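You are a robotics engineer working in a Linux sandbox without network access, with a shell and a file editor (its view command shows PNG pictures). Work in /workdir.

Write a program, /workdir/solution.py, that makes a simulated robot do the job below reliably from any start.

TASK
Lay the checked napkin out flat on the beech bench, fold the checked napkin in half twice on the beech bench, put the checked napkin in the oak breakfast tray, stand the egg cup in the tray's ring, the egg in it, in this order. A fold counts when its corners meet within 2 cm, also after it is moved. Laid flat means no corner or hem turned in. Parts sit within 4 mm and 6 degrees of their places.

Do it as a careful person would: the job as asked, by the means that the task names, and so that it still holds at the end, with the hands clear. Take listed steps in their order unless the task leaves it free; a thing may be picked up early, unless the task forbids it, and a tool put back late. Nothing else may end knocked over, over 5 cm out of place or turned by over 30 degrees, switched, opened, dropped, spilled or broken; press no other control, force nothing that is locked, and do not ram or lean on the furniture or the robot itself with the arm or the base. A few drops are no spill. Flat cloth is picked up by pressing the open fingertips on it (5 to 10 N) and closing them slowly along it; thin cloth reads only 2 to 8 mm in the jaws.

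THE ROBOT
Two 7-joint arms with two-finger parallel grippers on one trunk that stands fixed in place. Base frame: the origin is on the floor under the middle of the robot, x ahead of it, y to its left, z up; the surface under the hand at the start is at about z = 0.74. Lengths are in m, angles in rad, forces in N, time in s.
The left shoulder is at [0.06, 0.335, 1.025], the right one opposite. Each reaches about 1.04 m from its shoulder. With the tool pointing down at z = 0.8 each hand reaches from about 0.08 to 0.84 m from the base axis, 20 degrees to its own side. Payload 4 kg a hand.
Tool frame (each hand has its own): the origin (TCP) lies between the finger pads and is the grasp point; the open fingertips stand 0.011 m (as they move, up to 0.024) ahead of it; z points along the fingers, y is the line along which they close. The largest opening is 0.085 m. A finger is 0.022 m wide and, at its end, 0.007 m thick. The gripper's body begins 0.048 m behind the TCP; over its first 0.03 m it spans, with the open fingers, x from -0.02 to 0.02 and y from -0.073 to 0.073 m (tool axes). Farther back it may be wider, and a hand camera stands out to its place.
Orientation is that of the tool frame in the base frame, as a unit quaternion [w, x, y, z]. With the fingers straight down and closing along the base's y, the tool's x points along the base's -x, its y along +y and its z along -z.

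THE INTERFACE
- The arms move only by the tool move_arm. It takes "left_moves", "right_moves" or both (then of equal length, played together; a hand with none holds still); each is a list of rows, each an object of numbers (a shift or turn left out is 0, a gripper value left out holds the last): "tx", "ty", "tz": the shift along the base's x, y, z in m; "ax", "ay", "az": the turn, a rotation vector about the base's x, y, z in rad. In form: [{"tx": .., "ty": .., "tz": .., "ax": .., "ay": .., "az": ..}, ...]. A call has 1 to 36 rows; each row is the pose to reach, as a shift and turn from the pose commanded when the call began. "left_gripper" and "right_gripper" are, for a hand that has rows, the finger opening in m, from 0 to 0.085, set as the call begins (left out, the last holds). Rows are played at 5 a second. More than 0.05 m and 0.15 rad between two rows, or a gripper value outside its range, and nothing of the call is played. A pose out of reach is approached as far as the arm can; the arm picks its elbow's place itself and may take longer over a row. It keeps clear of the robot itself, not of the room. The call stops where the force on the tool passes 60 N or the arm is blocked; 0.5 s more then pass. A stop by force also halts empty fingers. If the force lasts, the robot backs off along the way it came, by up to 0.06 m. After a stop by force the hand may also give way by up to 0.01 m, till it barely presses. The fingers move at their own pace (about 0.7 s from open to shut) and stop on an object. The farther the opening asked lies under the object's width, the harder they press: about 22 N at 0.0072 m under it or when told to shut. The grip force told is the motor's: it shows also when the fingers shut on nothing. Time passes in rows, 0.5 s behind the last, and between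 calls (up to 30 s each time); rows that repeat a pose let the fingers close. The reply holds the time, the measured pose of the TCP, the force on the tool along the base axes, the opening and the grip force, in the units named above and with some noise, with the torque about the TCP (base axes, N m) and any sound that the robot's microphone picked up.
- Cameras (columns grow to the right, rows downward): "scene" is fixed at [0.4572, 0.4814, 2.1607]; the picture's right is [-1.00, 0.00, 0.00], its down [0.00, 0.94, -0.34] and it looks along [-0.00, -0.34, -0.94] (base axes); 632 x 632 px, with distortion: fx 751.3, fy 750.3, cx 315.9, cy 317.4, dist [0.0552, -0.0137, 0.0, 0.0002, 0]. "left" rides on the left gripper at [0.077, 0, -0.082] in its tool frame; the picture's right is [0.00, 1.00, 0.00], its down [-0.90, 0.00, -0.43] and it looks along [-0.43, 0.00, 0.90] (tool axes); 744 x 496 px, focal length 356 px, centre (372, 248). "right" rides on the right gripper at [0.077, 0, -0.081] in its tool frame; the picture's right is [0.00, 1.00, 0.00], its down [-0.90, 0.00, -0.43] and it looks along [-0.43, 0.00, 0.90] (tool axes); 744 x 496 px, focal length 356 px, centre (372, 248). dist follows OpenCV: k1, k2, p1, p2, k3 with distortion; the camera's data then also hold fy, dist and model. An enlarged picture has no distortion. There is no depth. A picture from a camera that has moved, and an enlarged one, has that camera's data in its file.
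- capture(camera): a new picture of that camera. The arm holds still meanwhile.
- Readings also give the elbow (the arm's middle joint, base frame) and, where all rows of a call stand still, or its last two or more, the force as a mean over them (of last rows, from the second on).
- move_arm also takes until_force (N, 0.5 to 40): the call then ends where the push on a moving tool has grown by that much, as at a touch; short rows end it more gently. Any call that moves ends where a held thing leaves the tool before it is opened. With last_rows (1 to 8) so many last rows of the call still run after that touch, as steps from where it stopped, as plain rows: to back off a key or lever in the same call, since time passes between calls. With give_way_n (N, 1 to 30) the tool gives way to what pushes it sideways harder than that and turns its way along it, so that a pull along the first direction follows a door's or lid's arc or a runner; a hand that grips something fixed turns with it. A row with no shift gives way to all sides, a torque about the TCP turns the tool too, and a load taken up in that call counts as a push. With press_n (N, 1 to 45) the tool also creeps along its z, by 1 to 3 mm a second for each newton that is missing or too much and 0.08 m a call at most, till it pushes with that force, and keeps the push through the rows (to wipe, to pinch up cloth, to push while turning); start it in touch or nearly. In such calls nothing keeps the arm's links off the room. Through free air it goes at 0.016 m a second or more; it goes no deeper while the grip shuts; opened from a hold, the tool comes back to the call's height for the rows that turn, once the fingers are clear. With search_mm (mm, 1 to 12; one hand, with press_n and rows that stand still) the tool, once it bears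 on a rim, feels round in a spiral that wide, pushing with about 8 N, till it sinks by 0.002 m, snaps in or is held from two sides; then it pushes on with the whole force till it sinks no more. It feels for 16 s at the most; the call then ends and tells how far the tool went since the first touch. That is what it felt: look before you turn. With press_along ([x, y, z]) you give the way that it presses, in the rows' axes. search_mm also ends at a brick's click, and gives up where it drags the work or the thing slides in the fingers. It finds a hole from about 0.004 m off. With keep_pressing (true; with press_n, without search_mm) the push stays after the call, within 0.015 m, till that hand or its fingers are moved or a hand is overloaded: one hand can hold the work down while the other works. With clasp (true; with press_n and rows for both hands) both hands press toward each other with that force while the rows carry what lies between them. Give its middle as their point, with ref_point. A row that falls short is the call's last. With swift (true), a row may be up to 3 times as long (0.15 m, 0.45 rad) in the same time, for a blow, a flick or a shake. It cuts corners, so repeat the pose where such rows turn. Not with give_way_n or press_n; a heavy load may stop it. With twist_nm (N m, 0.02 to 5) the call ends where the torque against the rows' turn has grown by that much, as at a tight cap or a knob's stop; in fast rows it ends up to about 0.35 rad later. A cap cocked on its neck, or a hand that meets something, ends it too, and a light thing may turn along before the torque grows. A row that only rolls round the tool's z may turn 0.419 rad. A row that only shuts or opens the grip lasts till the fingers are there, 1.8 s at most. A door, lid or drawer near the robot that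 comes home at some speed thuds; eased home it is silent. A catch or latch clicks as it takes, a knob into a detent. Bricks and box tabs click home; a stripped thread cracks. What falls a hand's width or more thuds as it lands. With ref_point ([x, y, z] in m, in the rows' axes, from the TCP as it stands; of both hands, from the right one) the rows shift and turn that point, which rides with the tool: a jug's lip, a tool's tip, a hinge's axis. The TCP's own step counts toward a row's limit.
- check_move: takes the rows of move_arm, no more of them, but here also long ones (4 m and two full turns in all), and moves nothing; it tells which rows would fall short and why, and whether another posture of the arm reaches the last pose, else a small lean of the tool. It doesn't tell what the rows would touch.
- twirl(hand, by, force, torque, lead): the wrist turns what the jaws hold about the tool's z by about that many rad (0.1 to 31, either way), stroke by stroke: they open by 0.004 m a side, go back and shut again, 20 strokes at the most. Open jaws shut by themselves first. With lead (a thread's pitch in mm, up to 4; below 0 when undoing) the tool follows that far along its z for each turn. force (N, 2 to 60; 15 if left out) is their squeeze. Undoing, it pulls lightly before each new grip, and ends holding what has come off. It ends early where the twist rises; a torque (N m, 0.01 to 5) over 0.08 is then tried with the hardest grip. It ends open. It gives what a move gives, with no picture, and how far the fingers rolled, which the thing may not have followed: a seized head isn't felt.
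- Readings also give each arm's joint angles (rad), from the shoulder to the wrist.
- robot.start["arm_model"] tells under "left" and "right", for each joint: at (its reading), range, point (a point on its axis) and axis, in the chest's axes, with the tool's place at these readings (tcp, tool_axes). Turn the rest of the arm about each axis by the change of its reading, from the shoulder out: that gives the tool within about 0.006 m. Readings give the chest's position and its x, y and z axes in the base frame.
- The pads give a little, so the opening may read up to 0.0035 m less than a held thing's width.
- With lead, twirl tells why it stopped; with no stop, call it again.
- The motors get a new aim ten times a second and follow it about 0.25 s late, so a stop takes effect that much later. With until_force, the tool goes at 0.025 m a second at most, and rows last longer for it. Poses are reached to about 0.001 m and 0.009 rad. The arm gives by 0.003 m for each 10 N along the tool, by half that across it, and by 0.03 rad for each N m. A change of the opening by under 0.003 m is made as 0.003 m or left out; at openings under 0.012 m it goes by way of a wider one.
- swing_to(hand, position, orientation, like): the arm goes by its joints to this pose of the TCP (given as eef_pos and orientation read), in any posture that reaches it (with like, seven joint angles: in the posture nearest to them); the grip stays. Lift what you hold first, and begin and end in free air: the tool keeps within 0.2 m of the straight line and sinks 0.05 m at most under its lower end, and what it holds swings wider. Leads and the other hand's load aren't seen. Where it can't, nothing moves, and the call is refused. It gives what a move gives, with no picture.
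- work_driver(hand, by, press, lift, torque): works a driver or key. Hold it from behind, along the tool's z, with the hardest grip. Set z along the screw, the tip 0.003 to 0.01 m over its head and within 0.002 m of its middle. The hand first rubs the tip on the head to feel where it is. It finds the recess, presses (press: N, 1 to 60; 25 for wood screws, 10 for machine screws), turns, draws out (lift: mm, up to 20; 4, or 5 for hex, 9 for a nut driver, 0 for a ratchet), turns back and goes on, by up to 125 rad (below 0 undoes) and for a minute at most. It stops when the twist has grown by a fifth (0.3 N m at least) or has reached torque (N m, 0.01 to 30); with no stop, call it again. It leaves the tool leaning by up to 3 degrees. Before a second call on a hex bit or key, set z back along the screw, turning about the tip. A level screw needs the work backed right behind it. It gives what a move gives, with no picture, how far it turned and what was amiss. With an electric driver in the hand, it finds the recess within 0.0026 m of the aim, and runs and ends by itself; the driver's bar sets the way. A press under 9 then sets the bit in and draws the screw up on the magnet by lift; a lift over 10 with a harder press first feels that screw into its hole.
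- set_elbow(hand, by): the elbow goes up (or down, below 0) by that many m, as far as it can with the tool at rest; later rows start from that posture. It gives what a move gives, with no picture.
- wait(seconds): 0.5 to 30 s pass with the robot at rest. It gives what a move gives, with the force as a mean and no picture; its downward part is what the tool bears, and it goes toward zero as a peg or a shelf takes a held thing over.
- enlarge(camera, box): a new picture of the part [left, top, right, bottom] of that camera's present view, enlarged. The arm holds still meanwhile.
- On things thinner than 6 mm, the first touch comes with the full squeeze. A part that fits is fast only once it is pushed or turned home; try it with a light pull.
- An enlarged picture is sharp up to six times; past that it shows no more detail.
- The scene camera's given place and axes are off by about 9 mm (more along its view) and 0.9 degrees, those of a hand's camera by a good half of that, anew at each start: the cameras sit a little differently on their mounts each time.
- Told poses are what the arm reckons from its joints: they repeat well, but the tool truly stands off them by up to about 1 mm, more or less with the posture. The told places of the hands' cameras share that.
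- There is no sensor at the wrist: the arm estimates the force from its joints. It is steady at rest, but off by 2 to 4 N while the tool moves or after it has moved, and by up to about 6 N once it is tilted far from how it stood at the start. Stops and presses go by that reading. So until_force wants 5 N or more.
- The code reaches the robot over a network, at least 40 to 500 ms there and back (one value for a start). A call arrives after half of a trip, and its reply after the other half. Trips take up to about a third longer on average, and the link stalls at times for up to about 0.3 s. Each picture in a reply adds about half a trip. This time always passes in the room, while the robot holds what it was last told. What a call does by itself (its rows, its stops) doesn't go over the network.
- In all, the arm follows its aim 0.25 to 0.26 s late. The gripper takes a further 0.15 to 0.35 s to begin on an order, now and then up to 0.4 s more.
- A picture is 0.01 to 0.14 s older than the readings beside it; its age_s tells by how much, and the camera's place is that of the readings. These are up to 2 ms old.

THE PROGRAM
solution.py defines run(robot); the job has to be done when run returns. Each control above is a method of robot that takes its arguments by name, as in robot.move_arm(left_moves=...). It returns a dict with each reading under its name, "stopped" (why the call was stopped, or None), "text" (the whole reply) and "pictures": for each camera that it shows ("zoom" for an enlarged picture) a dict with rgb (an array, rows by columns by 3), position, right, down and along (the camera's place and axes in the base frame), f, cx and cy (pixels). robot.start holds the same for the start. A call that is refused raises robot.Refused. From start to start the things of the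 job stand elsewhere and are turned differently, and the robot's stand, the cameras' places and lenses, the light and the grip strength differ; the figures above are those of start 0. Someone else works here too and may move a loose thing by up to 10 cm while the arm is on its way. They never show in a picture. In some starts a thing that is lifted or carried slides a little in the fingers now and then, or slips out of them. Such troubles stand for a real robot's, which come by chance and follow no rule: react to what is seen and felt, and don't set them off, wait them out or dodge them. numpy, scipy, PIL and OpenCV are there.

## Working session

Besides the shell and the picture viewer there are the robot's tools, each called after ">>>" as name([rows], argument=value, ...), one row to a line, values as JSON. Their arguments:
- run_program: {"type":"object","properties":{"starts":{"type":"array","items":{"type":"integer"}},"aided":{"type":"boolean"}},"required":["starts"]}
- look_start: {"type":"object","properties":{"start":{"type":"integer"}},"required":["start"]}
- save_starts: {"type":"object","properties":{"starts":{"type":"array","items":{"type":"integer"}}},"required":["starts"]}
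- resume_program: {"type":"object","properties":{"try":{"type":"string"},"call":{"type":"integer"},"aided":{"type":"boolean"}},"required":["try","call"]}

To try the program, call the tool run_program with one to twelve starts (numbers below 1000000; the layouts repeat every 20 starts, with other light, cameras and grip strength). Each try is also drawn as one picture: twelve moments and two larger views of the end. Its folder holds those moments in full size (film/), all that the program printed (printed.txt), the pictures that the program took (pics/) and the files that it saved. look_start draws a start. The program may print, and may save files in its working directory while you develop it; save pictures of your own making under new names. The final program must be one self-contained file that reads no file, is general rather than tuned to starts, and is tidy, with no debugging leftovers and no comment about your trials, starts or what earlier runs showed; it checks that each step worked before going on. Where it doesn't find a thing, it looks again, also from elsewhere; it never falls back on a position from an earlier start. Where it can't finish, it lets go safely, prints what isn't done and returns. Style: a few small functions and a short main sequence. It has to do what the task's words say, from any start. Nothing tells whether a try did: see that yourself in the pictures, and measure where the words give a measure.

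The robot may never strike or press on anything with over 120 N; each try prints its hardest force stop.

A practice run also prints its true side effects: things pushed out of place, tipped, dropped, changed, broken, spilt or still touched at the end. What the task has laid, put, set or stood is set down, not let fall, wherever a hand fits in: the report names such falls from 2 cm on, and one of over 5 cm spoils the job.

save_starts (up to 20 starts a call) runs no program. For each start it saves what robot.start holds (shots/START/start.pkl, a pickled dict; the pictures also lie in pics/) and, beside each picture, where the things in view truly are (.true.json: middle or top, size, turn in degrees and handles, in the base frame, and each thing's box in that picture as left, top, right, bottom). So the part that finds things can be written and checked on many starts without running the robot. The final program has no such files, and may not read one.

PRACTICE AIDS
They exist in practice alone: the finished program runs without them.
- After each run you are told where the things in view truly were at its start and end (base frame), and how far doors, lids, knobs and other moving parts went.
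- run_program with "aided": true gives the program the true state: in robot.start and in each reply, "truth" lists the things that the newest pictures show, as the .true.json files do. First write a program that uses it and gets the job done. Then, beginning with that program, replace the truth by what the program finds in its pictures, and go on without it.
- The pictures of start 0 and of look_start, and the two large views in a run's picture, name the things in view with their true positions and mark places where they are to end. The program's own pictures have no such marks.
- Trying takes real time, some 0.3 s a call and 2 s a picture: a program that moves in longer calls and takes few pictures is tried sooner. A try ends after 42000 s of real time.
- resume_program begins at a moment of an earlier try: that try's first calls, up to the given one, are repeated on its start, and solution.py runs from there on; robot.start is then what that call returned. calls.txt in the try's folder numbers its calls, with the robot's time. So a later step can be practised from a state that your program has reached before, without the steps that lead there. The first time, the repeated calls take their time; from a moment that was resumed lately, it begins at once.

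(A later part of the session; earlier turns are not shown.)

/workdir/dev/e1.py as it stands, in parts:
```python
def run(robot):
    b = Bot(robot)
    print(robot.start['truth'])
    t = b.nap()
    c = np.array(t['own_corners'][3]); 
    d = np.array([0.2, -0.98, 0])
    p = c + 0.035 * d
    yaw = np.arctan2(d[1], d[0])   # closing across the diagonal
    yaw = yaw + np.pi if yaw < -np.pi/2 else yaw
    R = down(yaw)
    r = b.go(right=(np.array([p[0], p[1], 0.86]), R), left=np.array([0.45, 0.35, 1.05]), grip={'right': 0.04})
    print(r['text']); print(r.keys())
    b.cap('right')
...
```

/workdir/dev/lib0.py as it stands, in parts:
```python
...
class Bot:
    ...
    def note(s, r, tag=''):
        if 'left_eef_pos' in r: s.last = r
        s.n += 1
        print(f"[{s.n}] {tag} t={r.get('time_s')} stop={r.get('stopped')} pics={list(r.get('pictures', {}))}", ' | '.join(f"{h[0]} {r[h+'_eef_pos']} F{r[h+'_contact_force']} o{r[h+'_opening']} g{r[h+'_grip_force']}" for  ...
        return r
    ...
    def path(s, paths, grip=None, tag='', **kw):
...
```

View /tmp/a.png

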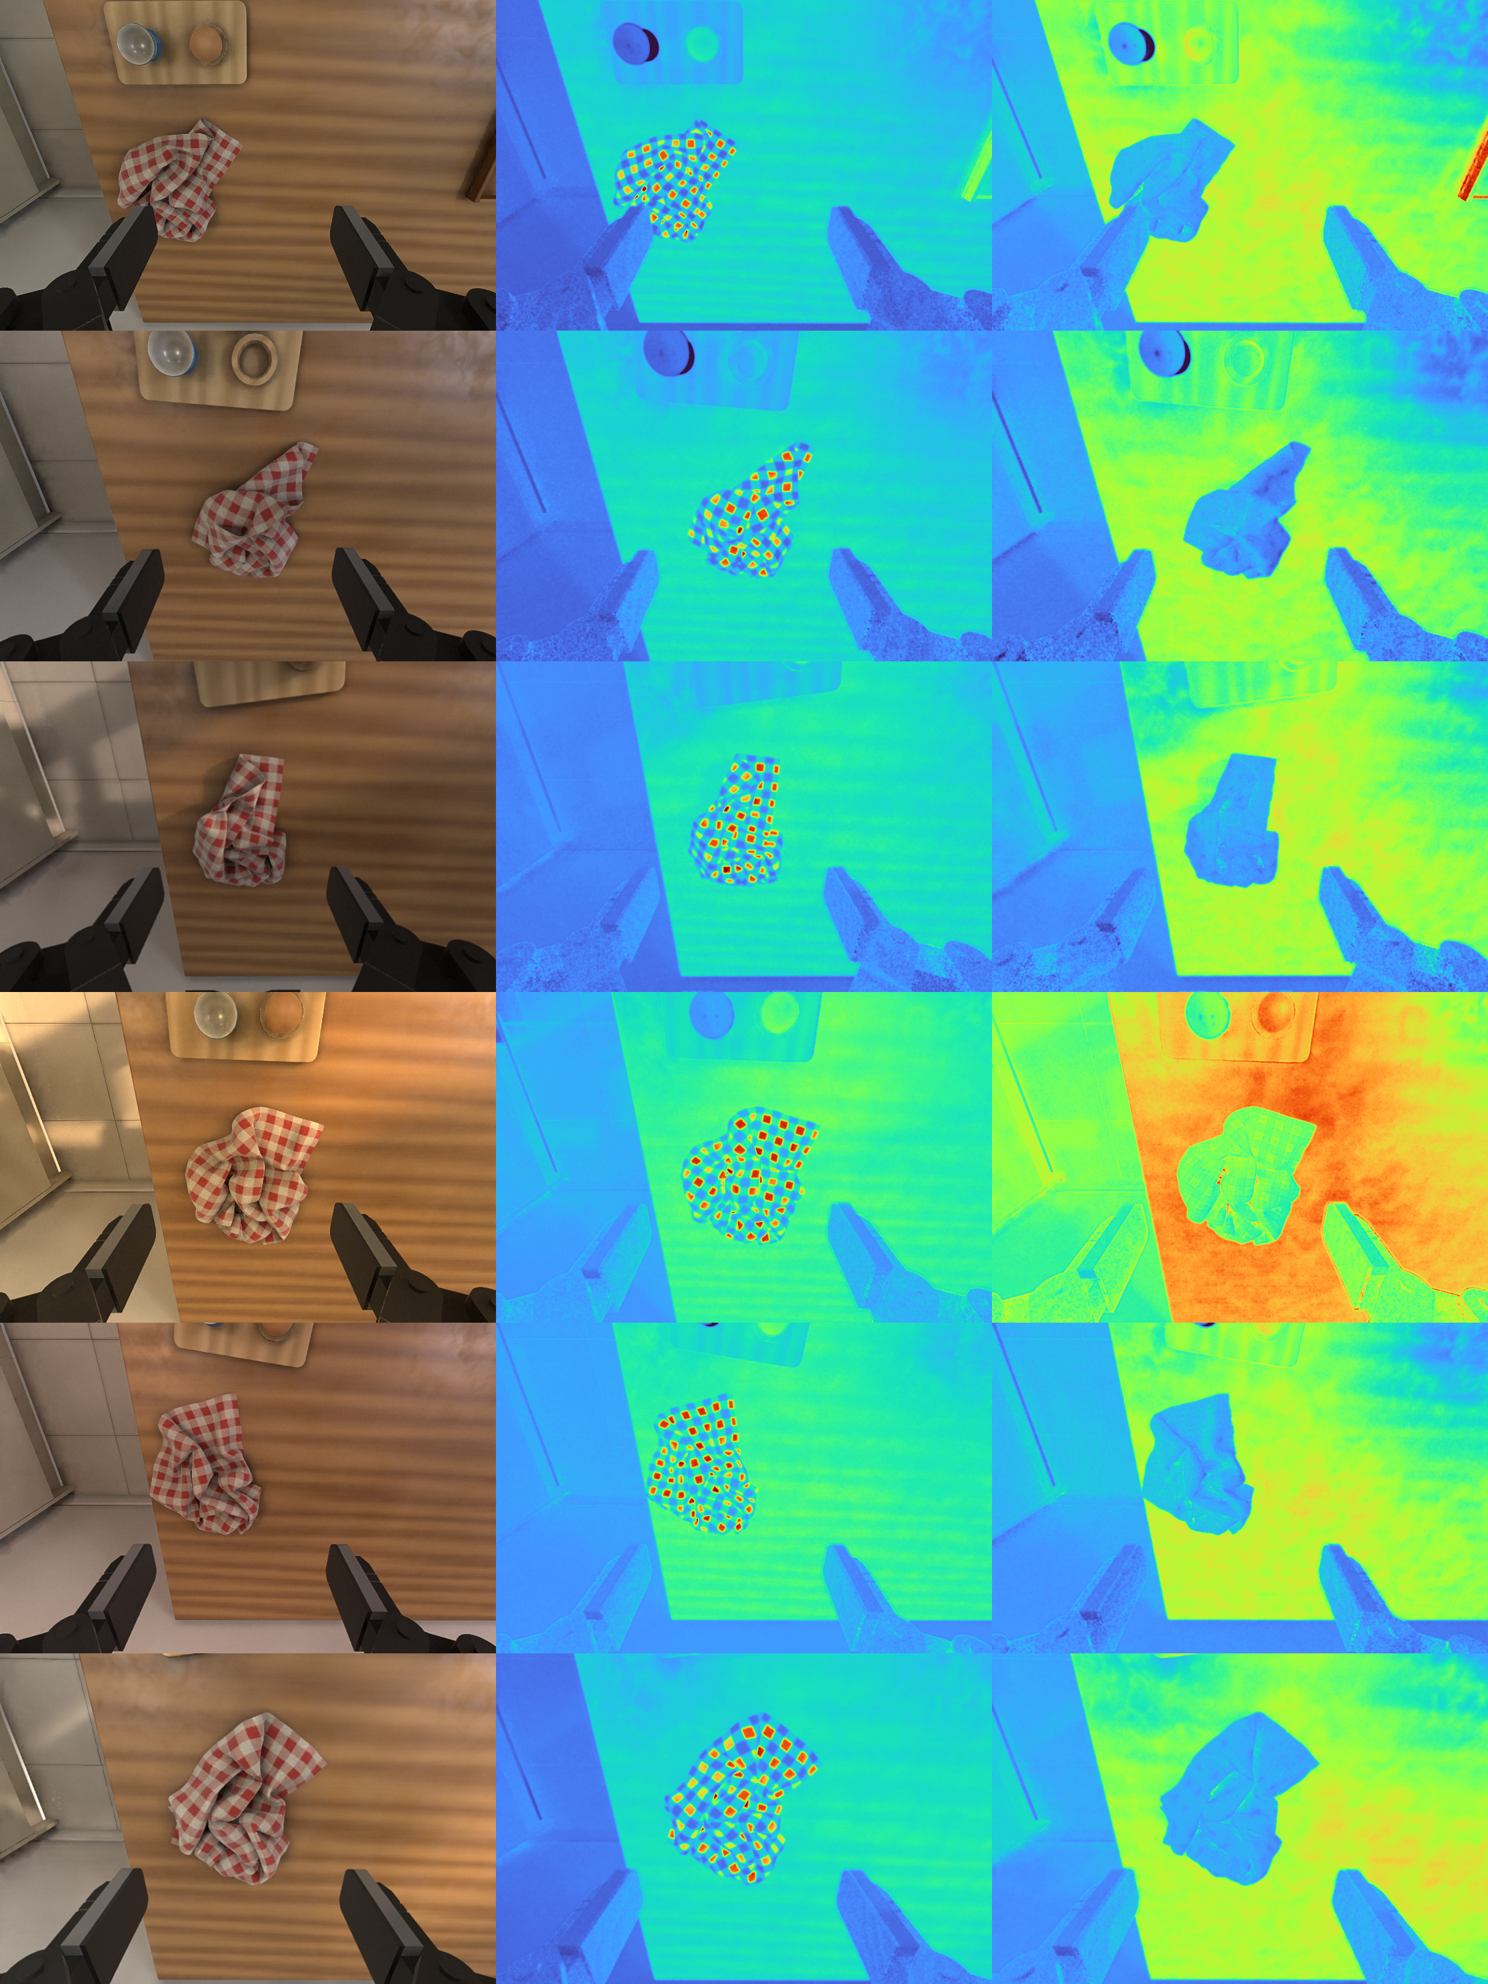

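```bash
cd /workdir; cat > dev/vis.py <<'E'
import cv2
import numpy as np
from scipy import ndimage

BENCH_Z = 0.74

def project(pic, pts):
    q = (np.asarray(pts, float) - pic['position']) @ np.array([pic['right'], pic['down'], pic['along']]).T
    depth = np.maximum(q[..., 2], 1e-3)
    x, y = q[..., 0] / depth, q[..., 1] / depth
    k = 1.0
    if 'dist' in pic:
        r2 = np.minimum(x * x + y * y, 1.5)
        k = 1 + pic['dist'][0] * r2 + pic['dist'][1] * r2 * r2
    return np.stack([pic['cx'] + pic['f'] * x * k, pic['cy'] + pic.get('fy', pic['f']) * y * k], -1)

def rays(pic, px):
    px = np.asarray(px, float)
    K = np.array([[pic['f'], 0, pic['cx']], [0, pic.get('fy', pic['f']), pic['cy']], [0, 0, 1]])
    xy = cv2.undistortPoints(px.reshape(-1, 1, 2), K, np.array(pic.get('dist', np.zeros(5)), float)).reshape(px.shape)
    return xy[..., :1] * pic['right'] + xy[..., 1:] * pic['down'] + pic['along']

def on_plane(pic, px, z):
    d = rays(pic, px)
    return pic['position'] + d * (z - pic['position'][2]) / d[..., 2:]

class Top:
    """A picture redrawn as seen from straight above: rows run along x, columns along y."""
    def __init__(s, pic, centre, half, z=BENCH_Z, res=0.001):
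        s.res, s.z = res, z
        s.origin = np.asarray(centre[:2]) - half
        n = int(2 * half / res)
        i, j = np.mgrid[:n, :n]
        px = project(pic, np.stack([s.origin[0] + i * res, s.origin[1] + j * res, np.full(i.shape, z)], -1)).astype(np.float32) - 0.5
        h, w = pic['rgb'].shape[:2]
        s.seen = (px[..., 0] > 0) & (px[..., 0] < w - 1) & (px[..., 1] > 0) & (px[..., 1] < h - 1)
        s.rgb = cv2.remap(np.ascontiguousarray(pic['rgb']), px[..., 0], px[..., 1], cv2.INTER_LINEAR, borderMode=cv2.BORDER_REPLICATE)
        log = np.log(cv2.GaussianBlur(s.rgb.astype(np.float32), (0, 0), 0.8) + 4)
        s.red, s.tan, s.light = log[..., 0] - log[..., 1], log[..., 1] - log[..., 2], log.mean(-1)
    def xy(s, ij): return s.origin + np.asarray(ij, float) * s.res
    def ij(s, xy): return (np.asarray(xy, float)[..., :2] - s.origin) / s.res

def disc(r):
    r = max(1, int(round(r)))
    return cv2.getStructuringElement(cv2.MORPH_ELLIPSE, (2 * r + 1, 2 * r + 1))
def grow(m, r): return cv2.dilate(m.astype(np.uint8), disc(r)) > 0
def shrink(m, r): return cv2.erode(m.astype(np.uint8), disc(r)) > 0
def biggest(m, weight=None):
    lab, n = ndimage.label(m)
    if not n: return m
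    return lab == 1 + np.argmax(ndimage.sum(m if weight is None else weight, lab, range(1, n + 1)))

def napkin_mask(top):
    mm = 0.001 / top.res
    wood = np.median((top.red - top.tan)[top.seen & (top.light > 3.6)])
    checks = top.seen & (top.red - top.tan > wood + 0.6) & (top.red > 0.55) & (top.light > 3.2)
    checks = grow(shrink(checks, 1.5 * mm), 1.5 * mm)
    if checks.sum() < 500 * mm * mm: return None
    near = biggest(grow(checks, 24 * mm), checks)
    checks &= near
    core = shrink(grow(checks, 24 * mm), 25 * mm)
    cloth = np.median(top.tan[core])
    band = grow(near, 15 * mm) & ~near & top.seen & (top.tan > cloth + 0.12)
    wood = np.median(top.tan[band])
    m = near & top.seen & (top.tan < (cloth + wood) / 2) | core
    m = grow(shrink(m, 2 * mm), 2 * mm) & m
    return ndimage.binary_fill_holes(biggest(m, checks))

def outline(top, m):
    c = max(cv2.findContours(m.astype(np.uint8), cv2.RETR_EXTERNAL, cv2.CHAIN_APPROX_NONE)[0], key=len)[:, 0, ::-1]
    c = ndimage.gaussian_filter1d(top.xy(c), 1.0, axis=0, mode='wrap')
    if np.sum(c[:, 0] * np.roll(c[:, 1], -1) - c[:, 1] * np.roll(c[:, 0], -1)) < 0: c = c[::-1]
    c = np.vstack([c, c[:1]])
    s = np.r_[0, np.cumsum(np.linalg.norm(np.diff(c, axis=0), axis=1))]
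    t = np.arange(0, s[-1], 0.001)
    return np.stack([np.interp(t, s, c[:, 0]), np.interp(t, s, c[:, 1])], 1)
E
cat > /tmp/t.py <<'E'
import sys; sys.path.insert(0,'dev')
from vis import *
import pickle,json
from PIL import Image
T=[]
for s in range(20):
    d=pickle.load(open(f'shots/{s}/start.pkl','rb')); t=json.load(open(f'shots/{s}/pics/000_scene.true.json'))['things'][0]
    top=Top(d['pictures']['right'],t['centre'],0.19)
    m=napkin_mask(top); o=outline(top,m)
    im=np.clip(top.rgb*1.4,0,255).astype(np.uint8)
    cv2.polylines(im,[np.round(top.ij(o))[:,::-1].astype(np.int32)],True,(0,255,0),1)
    for c in t['own_corners']: cv2.circle(im,tuple(np.round(top.ij(c))[::-1].astype(int).tolist()),4,(0,255,255),1)
    cv2.putText(im,str(s),(5,25),0,0.8,(255,255,0),2)
    T.append(im)
Image.fromarray(np.vstack([np.hstack(T[i*5:i*5+5]) for i in range(4)])).save('/tmp/a.png')
E
python3 /tmp/t.py
```

```text
(no output)
```

View /tmp/a.png

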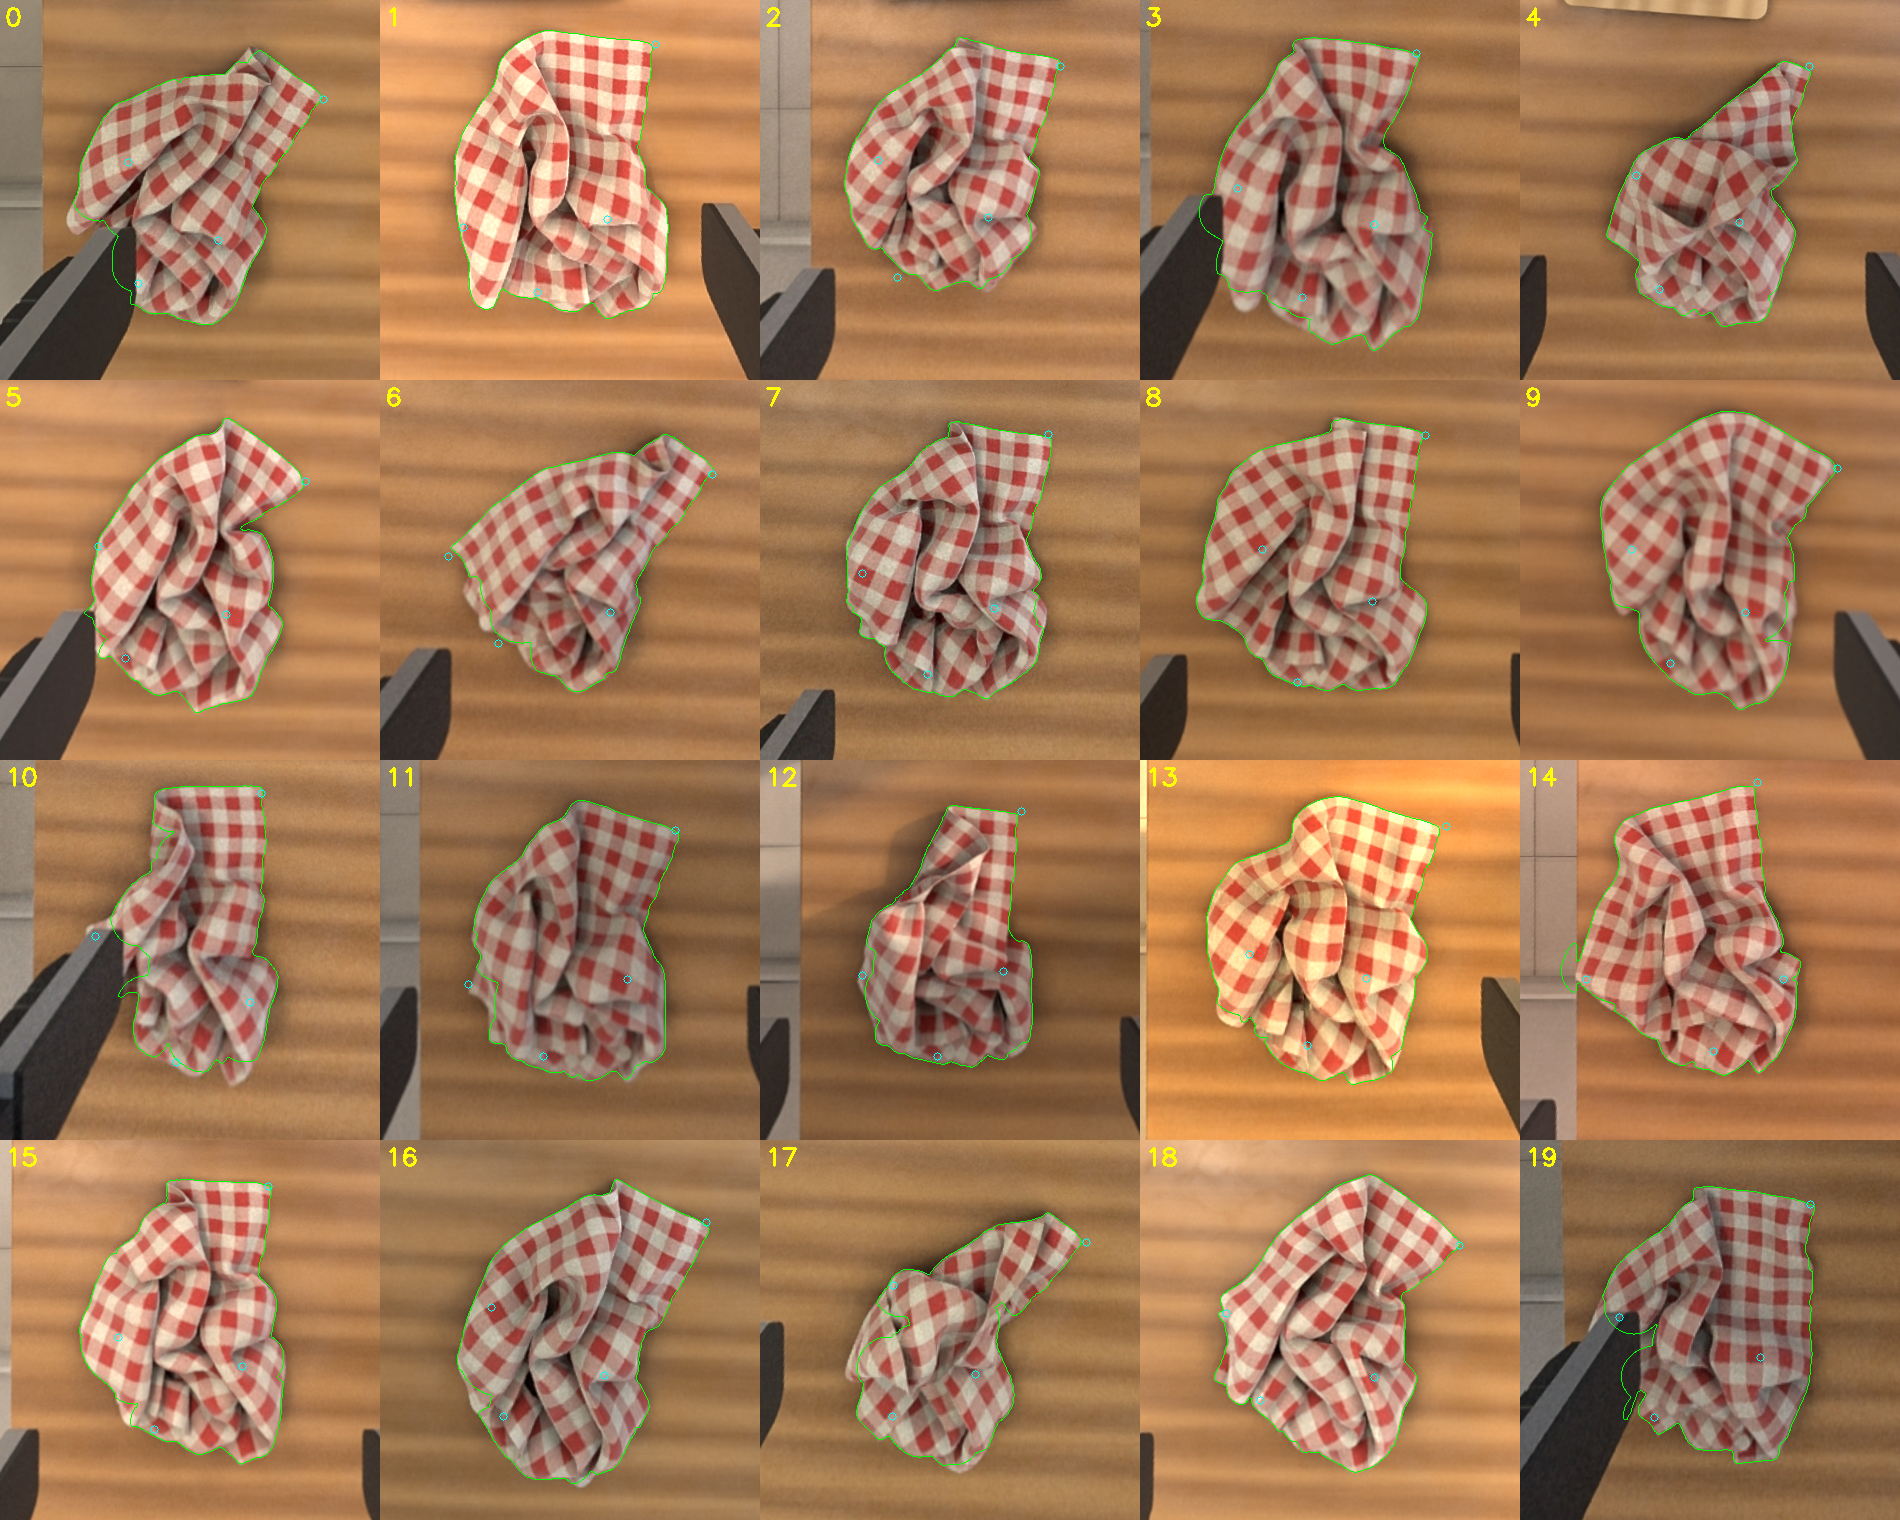

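```bash
cd /workdir && cat > dev/lib1.py <<'E'
import time, pickle
from scipy.spatial.transform import Rotation as Rot
HANDS = ('left', 'right')
SIDE = {'left': 1, 'right': -1}

def tool(heading, lean=0.0, toward=0.0):
    return Rot.from_rotvec(lean * np.array([np.sin(toward), -np.cos(toward), 0])) * Rot.from_euler('z', heading) * Rot.from_quat([1, 0, 0, 0])
def unit(a): return np.array([np.cos(a), np.sin(a)])
def ang(v): return np.arctan2(v[1], v[0])
def wrap(a, mid=0.0): return mid + (a - mid + np.pi) % (2 * np.pi) - np.pi

class Bot:
    """pose = [x, y, z, heading, lean_x, lean_y]"""
    def __init__(s, robot):
        s.r = robot; s.last = robot.start; s.n = 0; s.t0 = time.time(); s.truth = robot.start.get('truth')
        s.cmd = {h: s.measured(h) for h in HANDS}
    def pos(s, h): return np.array(s.last[h + '_eef_pos'])
    def rot(s, h):
        w, x, y, z = s.last[h + '_orientation']; return Rot.from_quat([x, y, z, w])
    def measured(s, h):
        z = s.rot(h).apply([0, 0, 1]); lean = np.arccos(np.clip(-z[2], -1, 1)); toward = ang(z)
        heading = ang((tool(0, lean, toward) * tool(0).inv()).inv().apply(s.rot(h).apply([1, 0, 0])))
        arm = ang(s.pos(h) - 0.31 * z - s.last[h + '_elbow'])
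        heading = wrap(heading, arm - SIDE[h] * s.last[h + '_joint angles'][6])
        return np.r_[s.pos(h), heading, lean * unit(toward)]
    @staticmethod
    def R(p): return tool(p[3], np.hypot(p[4], p[5]), ang(p[4:6]))
    def note(s, r, tag=''):
        if 'left_eef_pos' in r: s.last = r
        if r.get('truth'): s.truth = r['truth']
        s.n += 1
        extra = [l for l in r['text'].split('\n') if not l.startswith(('left_', 'right_', 'chest', 'time_s', 'left joints', 'right joints', 'stopped in'))]
        print(f"[{s.n}] {tag} t={r.get('time_s')} real={time.time()-s.t0:.0f} {(r.get('stopped') or '')[:70]}", ' | '.join(f"{h[0]} {r[h+'_eef_pos']} F{r[h+'_contact_force']} o{r[h+'_opening']} g{r[h+'_grip_force']} q7 {r[h+'_joint angles'][6]}" for h in HANDS if h+'_eef_pos' in r), extra if 'left_eef_pos' in r and extra else '')
        return r
    def thing(s, name):
        return [t for t in s.truth if t['name'] == name][-1]
    def play(s, paths, grip=None, tag='', **kw):
        n = len(next(iter(paths.values())))
        for i in range(0, n, 36):
            a = dict(kw)
            for h, P in paths.items():
                p0 = s.cmd[h]; R0 = s.R(p0).inv()
                a[h + '_moves'] = [dict(zip(('tx','ty','tz','ax','ay','az'), map(float, (*(p[:3] - p0[:3]), *(s.R(p) * R0).as_rotvec())))) for p in P[i:i + 36]]
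                if grip is not None: a[h + '_gripper'] = float(grip[h] if isinstance(grip, dict) else grip)
            r = s.note(s.r.move_arm(**a), tag)
            for h, P in paths.items():
                end = P[i:i + 36][-1]
                if r['stopped'] or 'press_n' in kw or np.linalg.norm(s.pos(h) - end[:3]) > 0.005:
                    s.cmd[h] = s.measured(h)
                    if 'press_n' in kw: s.cmd[h][2] -= 0.0003 * kw['press_n']
                else: s.cmd[h] = end.copy()
            if r['stopped']: break
        return r
    def go(s, step=0.045, grip=None, tag='', hold=0, kw={}, **goals):
        """goals: hand -> pose or list of poses (waypoints)"""
        W = {h: np.vstack([s.cmd[h], np.atleast_2d(np.array(g, float))]) for h, g in goals.items()}
        paths = {h: [] for h in W}
        for k in range(1, len(next(iter(W.values())))):
            n = max([1] + [int(np.ceil(max(np.linalg.norm(w[k, :3] - w[k - 1, :3]) / step, (abs(w[k, 3] - w[k - 1, 3]) + np.linalg.norm(w[k, 4:] - w[k - 1, 4:])) / 0.145))) for w in W.values()])
            for h, w in W.items(): paths[h] += [w[k - 1] + (w[k] - w[k - 1]) * j / n for j in range(1, n + 1)]
        for h in paths: paths[h] += [paths[h][-1]] * hold
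        return s.play(paths, grip, tag, **kw)
    def still(s, hands, n=1, grip=None, tag='', **kw):
        return s.play({h: [s.cmd[h]] * n for h in hands}, grip, tag, **kw)
    def cap(s, cam):
        r = s.r.capture(camera=cam); s.note(r, 'cap ' + cam); return r['pictures'][cam]
    def nap(s):
        t = s.thing('checked napkin'); print('   NAPKIN', t['own_corners'], t['lies_open'], t['top_z']); return t
    def home(s, h, p):
        x, y, z, w = s.R(np.array(p)).as_quat()
        q7 = -SIDE[h] * (p[3] + SIDE[h] * 0.3)
        s.note(s.r.swing_to(hand=h, position=list(map(float, p[:3])), orientation=[w, x, y, z], like=[-0.15, 0.3, -0.5, 1.55, 0.15, 1.33, float(q7)]), 'swing')
        s.cmd[h] = s.measured(h)

def P(xy, z, heading, lean=(0, 0)): return np.array([xy[0], xy[1], z, heading, *lean], float)

def corner_dir(o, c):
    i = np.argmin(np.linalg.norm(o - c[:2], axis=1))
    a, b = o[(i + 20) % len(o)] - o[i], o[i - 20] - o[i]
    d = a / np.linalg.norm(a) + b / np.linalg.norm(b)
    return -d / np.linalg.norm(d)
E
cat > dev/e2.py <<'E'
def run(robot):
    b = Bot(robot)
    t = b.nap(); bx, by, _ = b.thing('beech bench')['top']
    seam_up = by < 0.1
    c = np.array(t['own_corners'][3])
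    top = Top(robot.start['pictures']['right'], t['centre'], 0.22)
    d = corner_dir(outline(top, napkin_mask(top)), c); psi = ang(d)
    p = c[:2] - 0.03 * d
    print(b.cmd, psi)
    if b.cmd['right'][3] < 0: b.home('right', P(p, 0.95, psi))
    b.go(right=P(p, 0.85, psi), left=P((0.45, 0.45), 1.05, -np.pi/2), grip={'right': 0.035, 'left': 0.085})
    b.go(right=P(p, 0.769, psi))
    b.still(['right'], 2, press_n=7, tag='press')
    b.still(['right'], 2, grip=0.0, press_n=7, tag='shut')
    yh = min(by - 0.05, 0.1)
    h2 = np.pi / 2 if seam_up else -np.pi / 2
    b.go(right=[P(p, 0.95, psi), P((bx - 0.15, yh), 1.26, h2, (0.4, 0.45))], hold=2, tag='hang')
    b.cap('left'); b.nap()
    b.go(right=[P((bx - 0.14, yh - 0.06), 1.19, h2, (0.3, 0.35)), P((bx - 0.08, yh - 0.5), 0.85, h2, (0, 0.4 if seam_up else 0))], step=0.04, tag='lay')
    b.go(left=P((bx - 0.12, yh - 0.05), 1.05, 0.0 - np.pi/2, (0, 0)))
    b.cap('left'); b.nap()
    b.cap('scene')
E
cat dev/vis.py dev/lib1.py dev/e2.py > solution.py
```

```text
(no output)
```

>>> run_program(starts=[0,9,4], aided=true)

```text
start 0: the program ran to its end; ended at 27 s after 10 calls; force stops 0; side effects: none; picture: runs/003_start0/film.png
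truly, at the start (base frame, m): checked napkin middle [0.657, -0.38, 0.758], its own corners [[0.707, -0.352, 0.74], [0.75, -0.432, 0.742], [0.629, -0.442, 0.74], [0.566, -0.247, 0.741]], 27% lying open; beech bench top [0.685, 0.14, 0.74], turned -90.0 degrees; oak breakfast tray top [0.543, 0.32, 0.746], turned -90.0 degrees; egg cup middle [0.405, -0.385, 0.771], turned 0.0 degrees; boiled egg middle [0.405, -0.295, 0.777], turned 0.0 degrees; egg board middle [0.405, -0.34, 0.752], turned 0.0 degrees; oak breakfast tray middle [0.505, 0.32, 0.751], turned -90.0 degrees
truly, at the end (base frame, m): checked napkin middle [0.657, -0.378, 0.758], its own corners [[0.707, -0.352, 0.74], [0.75, -0.432, 0.742], [0.629, -0.442, 0.74], [0.566, -0.241, 0.744]], 28% lying open; beech bench top [0.685, 0.14, 0.74], turned -90.0 degrees; oak breakfast tray top [0.543, 0.32, 0.746], turned -90.0 degrees; egg cup middle [0.405, -0.385, 0.771], turned 0.0 degrees; boiled egg middle [0.405, -0.295, 0.777], turned 0.0 degrees; egg board middle [0.405, -0.34, 0.752], turned 0.0 degrees; oak breakfast tray middle [0.505, 0.32, 0.751], turned -90.0 degrees
   NAPKIN [[0.707, -0.352, 0.74], [0.75, -0.432, 0.742], [0.629, -0.442, 0.74], [0.566, -0.247, 0.741]] 0.27 0.796
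{'left': array([ 4.43400000e-01,  1.22800000e-01,  1.05190000e+00, -3.14159265e+00,
        1.99999933e-03,  0.00000000e+00]), 'right': array([ 0.488     , -0.2391    ,  1.0596    ,  3.14159265,  0.        ,
        0.        ])} 1.6184654663915174
[1]  t=3.7 real=8  l [0.4503, 0.449, 1.0494] F[0.3, -2.0, 0.6] o0.085 g0.1 q7 1.822 | r [0.567, -0.2777, 0.8498] F[-0.2, 0.7, -0.5] o0.0355 g0.1 q7 1.143 
[2]  t=4.7 real=11  l [0.4503, 0.449, 1.0496] F[0.1, -1.1, 0.0] o0.085 g0.0 q7 1.822 | r [0.5678, -0.277, 0.7696] F[0.8, 0.6, 0.1] o0.0355 g0.1 q7 1.086 
[3] press t=5.7 real=16  l [0.4503, 0.449, 1.0495] F[0.1, -1.2, 0.0] o0.085 g0.2 q7 1.822 | r [0.5673, -0.277, 0.7644] F[0.9, -0.4, 1.5] o0.0355 g0.0 q7 1.08 
[4] shut t=11.5 real=48  l [0.4503, 0.449, 1.0496] F[0.0, -1.1, -0.1] o0.085 g0.2 q7 1.822 | r [0.5679, -0.2767, 0.7652] F[0.8, 1.1, 5.9] o0.0016 g1.4 q7 1.082 
[5] hang t=18.9 real=63  l [0.4501, 0.449, 1.0497] F[-0.5, -0.6, 0.2] o0.085 g0.0 q7 1.822 | r [0.5341, 0.0889, 1.2584] F[-0.3, -0.7, -0.2] o0.0008 g0.2 q7 -2.271 
[6] cap left t=None real=65   
   NAPKIN [[0.707, -0.352, 0.74], [0.75, -0.432, 0.742], [0.629, -0.442, 0.74], [0.566, -0.241, 0.744]] 0.28 0.795
[7] lay t=23.7 real=73  l [0.4502, 0.4489, 1.0496] F[-0.5, -0.1, -0.5] o0.085 g0.0 q7 1.822 | r [0.6043, -0.4106, 0.8494] F[-0.7, 0.5, -0.4] o0.0008 g0.0 q7 -1.391 
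[8]  t=27.1 real=79  l [0.5656, 0.0406, 1.0515] F[-2.5, -0.3, -2.1] o0.085 g0.0 q7 0.948 | r [0.6043, -0.41, 0.8493] F[-0.4, 0.6, 0.2] o0.0008 g0.0 q7 -1.393 
[9] cap left t=None real=80   
   NAPKIN [[0.707, -0.352, 0.74], [0.75, -0.432, 0.742], [0.629, -0.442, 0.74], [0.566, -0.241, 0.744]] 0.28 0.795
[10] cap scene t=None real=82

start 9: the program ran to its end; ended at 33 s after 11 calls; force stops 0; side effects: none; picture: runs/003_start9/film.png
truly, at the start (base frame, m): checked napkin middle [0.645, -0.366, 0.758], its own corners [[0.687, -0.331, 0.741], [0.738, -0.406, 0.743], [0.624, -0.445, 0.74], [0.543, -0.239, 0.741]], 31% lying open; beech bench top [0.635, 0.09, 0.74], turned -90.0 degrees; oak breakfast tray top [0.493, 0.27, 0.746], turned -90.0 degrees; egg cup middle [0.345, -0.441, 0.771], turned 4.0 degrees; boiled egg middle [0.344, -0.361, 0.777], turned -2.0 degrees; oak breakfast tray middle [0.455, 0.27, 0.751], turned -90.0 degrees; egg board middle [0.343, -0.406, 0.752], turned -2.0 degrees
truly, at the end (base frame, m): checked napkin middle [0.644, -0.365, 0.757], its own corners [[0.687, -0.331, 0.741], [0.738, -0.406, 0.743], [0.624, -0.445, 0.74], [0.54, -0.229, 0.741]], 32% lying open; beech bench top [0.635, 0.09, 0.74], turned -90.0 degrees; oak breakfast tray top [0.493, 0.27, 0.746], turned -90.0 degrees; egg cup middle [0.345, -0.441, 0.771], turned 4.0 degrees; boiled egg middle [0.344, -0.361, 0.777], turned -2.0 degrees; egg board middle [0.343, -0.406, 0.752], turned -2.0 degrees; oak breakfast tray middle [0.455, 0.27, 0.751], turned -90.0 degrees
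   NAPKIN [[0.687, -0.331, 0.741], [0.738, -0.406, 0.743], [0.624, -0.445, 0.74], [0.543, -0.239, 0.741]] 0.31 0.798
{'left': array([ 0.5314    ,  0.1135    ,  0.9841    , -3.14159265,  0.        ,
        0.        ]), 'right': array([ 4.73000000e-01, -4.12100000e-01,  1.04920000e+00, -3.14159265e+00,
        1.99999933e-03,  0.00000000e+00])} 1.6697501128246481
[1] swing t=12.3 real=22  l [0.5314, 0.1135, 0.9841] F[-0.3, -0.2, -0.2] o0.0853 g0.1 q7 2.475 | r [0.5456, -0.2692, 0.9501] F[2.3, -1.3, 0.8] o0.0853 g0.1 q7 1.421 
[2]  t=15.8 real=30  l [0.451, 0.4494, 1.0499] F[-1.4, 0.5, -0.9] o0.0853 g0.1 q7 1.836 | r [0.5466, -0.2686, 0.8499] F[1.2, -0.6, 0.9] o0.0356 g0.0 q7 1.386 
[3]  t=16.8 real=33  l [0.4509, 0.4496, 1.0498] F[-1.4, 0.7, -1.3] o0.0853 g0.2 q7 1.836 | r [0.5471, -0.2684, 0.7685] F[0.2, -0.5, 0.7] o0.0356 g0.1 q7 1.351 
[4] press t=17.8 real=38  l [0.4509, 0.4495, 1.0498] F[-1.3, 0.6, -1.1] o0.0853 g0.1 q7 1.836 | r [0.5468, -0.2687, 0.7644] F[0.2, -0.1, 3.6] o0.0356 g0.7 q7 1.347 
[5] shut t=20.0 real=49  l [0.4508, 0.4496, 1.0499] F[-1.4, 0.7, -1.0] o0.0853 g0.1 q7 1.836 | r [0.5467, -0.2686, 0.7652] F[-1.3, -1.7, 6.8] o0.0 g24.9 q7 1.344 
[6] hang t=24.1 real=58  l [0.4509, 0.4496, 1.0499] F[-1.2, 1.2, -0.8] o0.0853 g0.0 q7 1.836 | r [0.4842, 0.0404, 1.2589] F[-0.2, -0.5, 0.0] o0.0 g24.8 q7 0.819 
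[7] cap left t=None real=61   
   NAPKIN [[0.687, -0.331, 0.741], [0.738, -0.406, 0.743], [0.624, -0.445, 0.74], [0.54, -0.229, 0.741]] 0.32 0.796
[8] lay t=29.0 real=69  l [0.4509, 0.4495, 1.0498] F[-1.7, 0.6, -0.5] o0.0853 g0.1 q7 1.836 | r [0.5547, -0.4596, 0.8496] F[0.8, 1.2, -0.4] o0.0 g24.8 q7 2.098 
[9]  t=32.5 real=76  l [0.5158, -0.0093, 1.0508] F[-0.6, -0.3, 1.0] o0.0853 g0.0 q7 0.82 | r [0.5549, -0.4594, 0.8497] F[0.9, 0.6, -0.4] o0.0 g24.9 q7 2.098 
[10] cap left t=None real=78   
   NAPKIN [[0.687, -0.331, 0.741], [0.738, -0.406, 0.743], [0.624, -0.445, 0.74], [0.54, -0.229, 0.741]] 0.32 0.796
[11] cap scene t=None real=79

start 4: the program ran to its end; ended at 24 s after 11 calls; force stops 0; side effects: napkin is still touched; picture: runs/003_start4/film.png
truly, at the start (base frame, m): checked napkin middle [0.65, -0.148, 0.761], its own corners [[0.682, -0.119, 0.741], [0.749, -0.199, 0.747], [0.635, -0.222, 0.764], [0.526, -0.049, 0.743]], 21% lying open; beech bench top [0.685, 0.29, 0.74], turned -90.0 degrees; oak breakfast tray top [0.543, 0.47, 0.746], turned -90.0 degrees; egg cup middle [0.408, -0.234, 0.771], turned -5.0 degrees; boiled egg middle [0.366, -0.156, 0.777], turned -52.0 degrees; egg board middle [0.411, -0.189, 0.752], turned -5.0 degrees; oak breakfast tray middle [0.505, 0.47, 0.751], turned -90.0 degrees
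truly, at the end (base frame, m): checked napkin middle [0.579, -0.209, 0.761], its own corners [[0.576, -0.166, 0.741], [0.526, 0.019, 0.742], [0.566, -0.261, 0.742], [0.634, -0.39, 0.773]], 44% lying open; beech bench top [0.685, 0.29, 0.74], turned -90.0 degrees; oak breakfast tray top [0.543, 0.47, 0.746], turned -90.0 degrees; egg cup middle [0.408, -0.234, 0.771], turned -5.0 degrees; boiled egg middle [0.366, -0.156, 0.777], turned -52.0 degrees; egg board middle [0.411, -0.189, 0.752], turned -5.0 degrees
   NAPKIN [[0.682, -0.119, 0.741], [0.749, -0.199, 0.747], [0.635, -0.222, 0.764], [0.526, -0.049, 0.743]] 0.21 0.829
{'left': array([ 4.96400000e-01,  2.19800000e-01,  9.91600000e-01, -3.14559265e+00,
        3.99998267e-06,  1.99999133e-03]), 'right': array([ 0.5213    , -0.153     ,  1.0037    ,  3.14159265,  0.        ,
        0.        ])} 2.0900391429294594
[1]  t=3.0 real=6  l [0.4498, 0.4509, 1.0508] F[-0.7, 1.5, 0.2] o0.0853 g0.1 q7 1.794 | r [0.541, -0.0749, 0.8492] F[-0.8, -1.7, -0.6] o0.0352 g0.0 q7 1.41 
[2]  t=4.2 real=11  l [0.45, 0.4501, 1.0502] F[-1.1, -0.3, 1.6] o0.0853 g0.1 q7 1.794 | r [0.5409, -0.0758, 0.7692] F[-1.4, 3.1, -2.4] o0.0352 g0.0 q7 1.381 
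[3] press t=5.3 real=18  l [0.45, 0.4501, 1.0502] F[-1.0, -0.3, 1.6] o0.0853 g0.2 q7 1.794 | r [0.5423, -0.0749, 0.7649] F[-1.7, 2.1, 5.9] o0.0352 g0.2 q7 1.377 
[4] shut t=7.7 real=37  l [0.45, 0.4501, 1.0502] F[-0.9, -0.3, 1.5] o0.0853 g0.1 q7 1.794 | r [0.5432, -0.0739, 0.766] F[0.1, 1.9, 7.2] o0.0016 g43.7 q7 1.372 
[5] hang t=15.6 real=80  l [0.4501, 0.4501, 1.0502] F[-0.8, 0.2, -0.5] o0.0853 g0.1 q7 1.794 | r [0.533, 0.0989, 1.2571] F[0.6, 1.7, -1.5] o0.0016 g43.5 q7 -2.176 
[6] hang t=16.4 real=86  l [0.4501, 0.4501, 1.0502] F[-0.8, 0.1, -0.5] o0.0853 g0.0 q7 1.794 | r [0.5327, 0.0987, 1.2574] F[0.6, 1.7, -1.5] o0.0016 g43.9 q7 -2.176 
[7] cap left t=None real=88   
   NAPKIN [[0.545, 0.087, 0.929], [0.51, 0.174, 0.82], [0.546, 0.092, 0.979], [0.587, 0.124, 1.212]] 0.1 1.255
[8] lay t=20.7 real=111  l [0.4499, 0.4502, 1.0503] F[0.4, -0.1, 0.4] o0.0853 g0.0 q7 1.794 | r [0.6026, -0.4015, 0.8472] F[1.8, 0.8, 0.8] o0.0016 g43.4 q7 -1.189 
[9]  t=23.4 real=137  l [0.5646, 0.0493, 1.0501] F[-0.5, 0.6, 0.9] o0.0853 g0.1 q7 0.929 | r [0.6025, -0.4011, 0.847] F[1.5, 2.1, -0.4] o0.0016 g43.9 q7 -1.19 
[10] cap left t=None real=139   
   NAPKIN [[0.576, -0.166, 0.741], [0.526, 0.019, 0.742], [0.566, -0.261, 0.742], [0.634, -0.39, 0.773]] 0.44 0.837
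[11] cap scene t=None real=143
```

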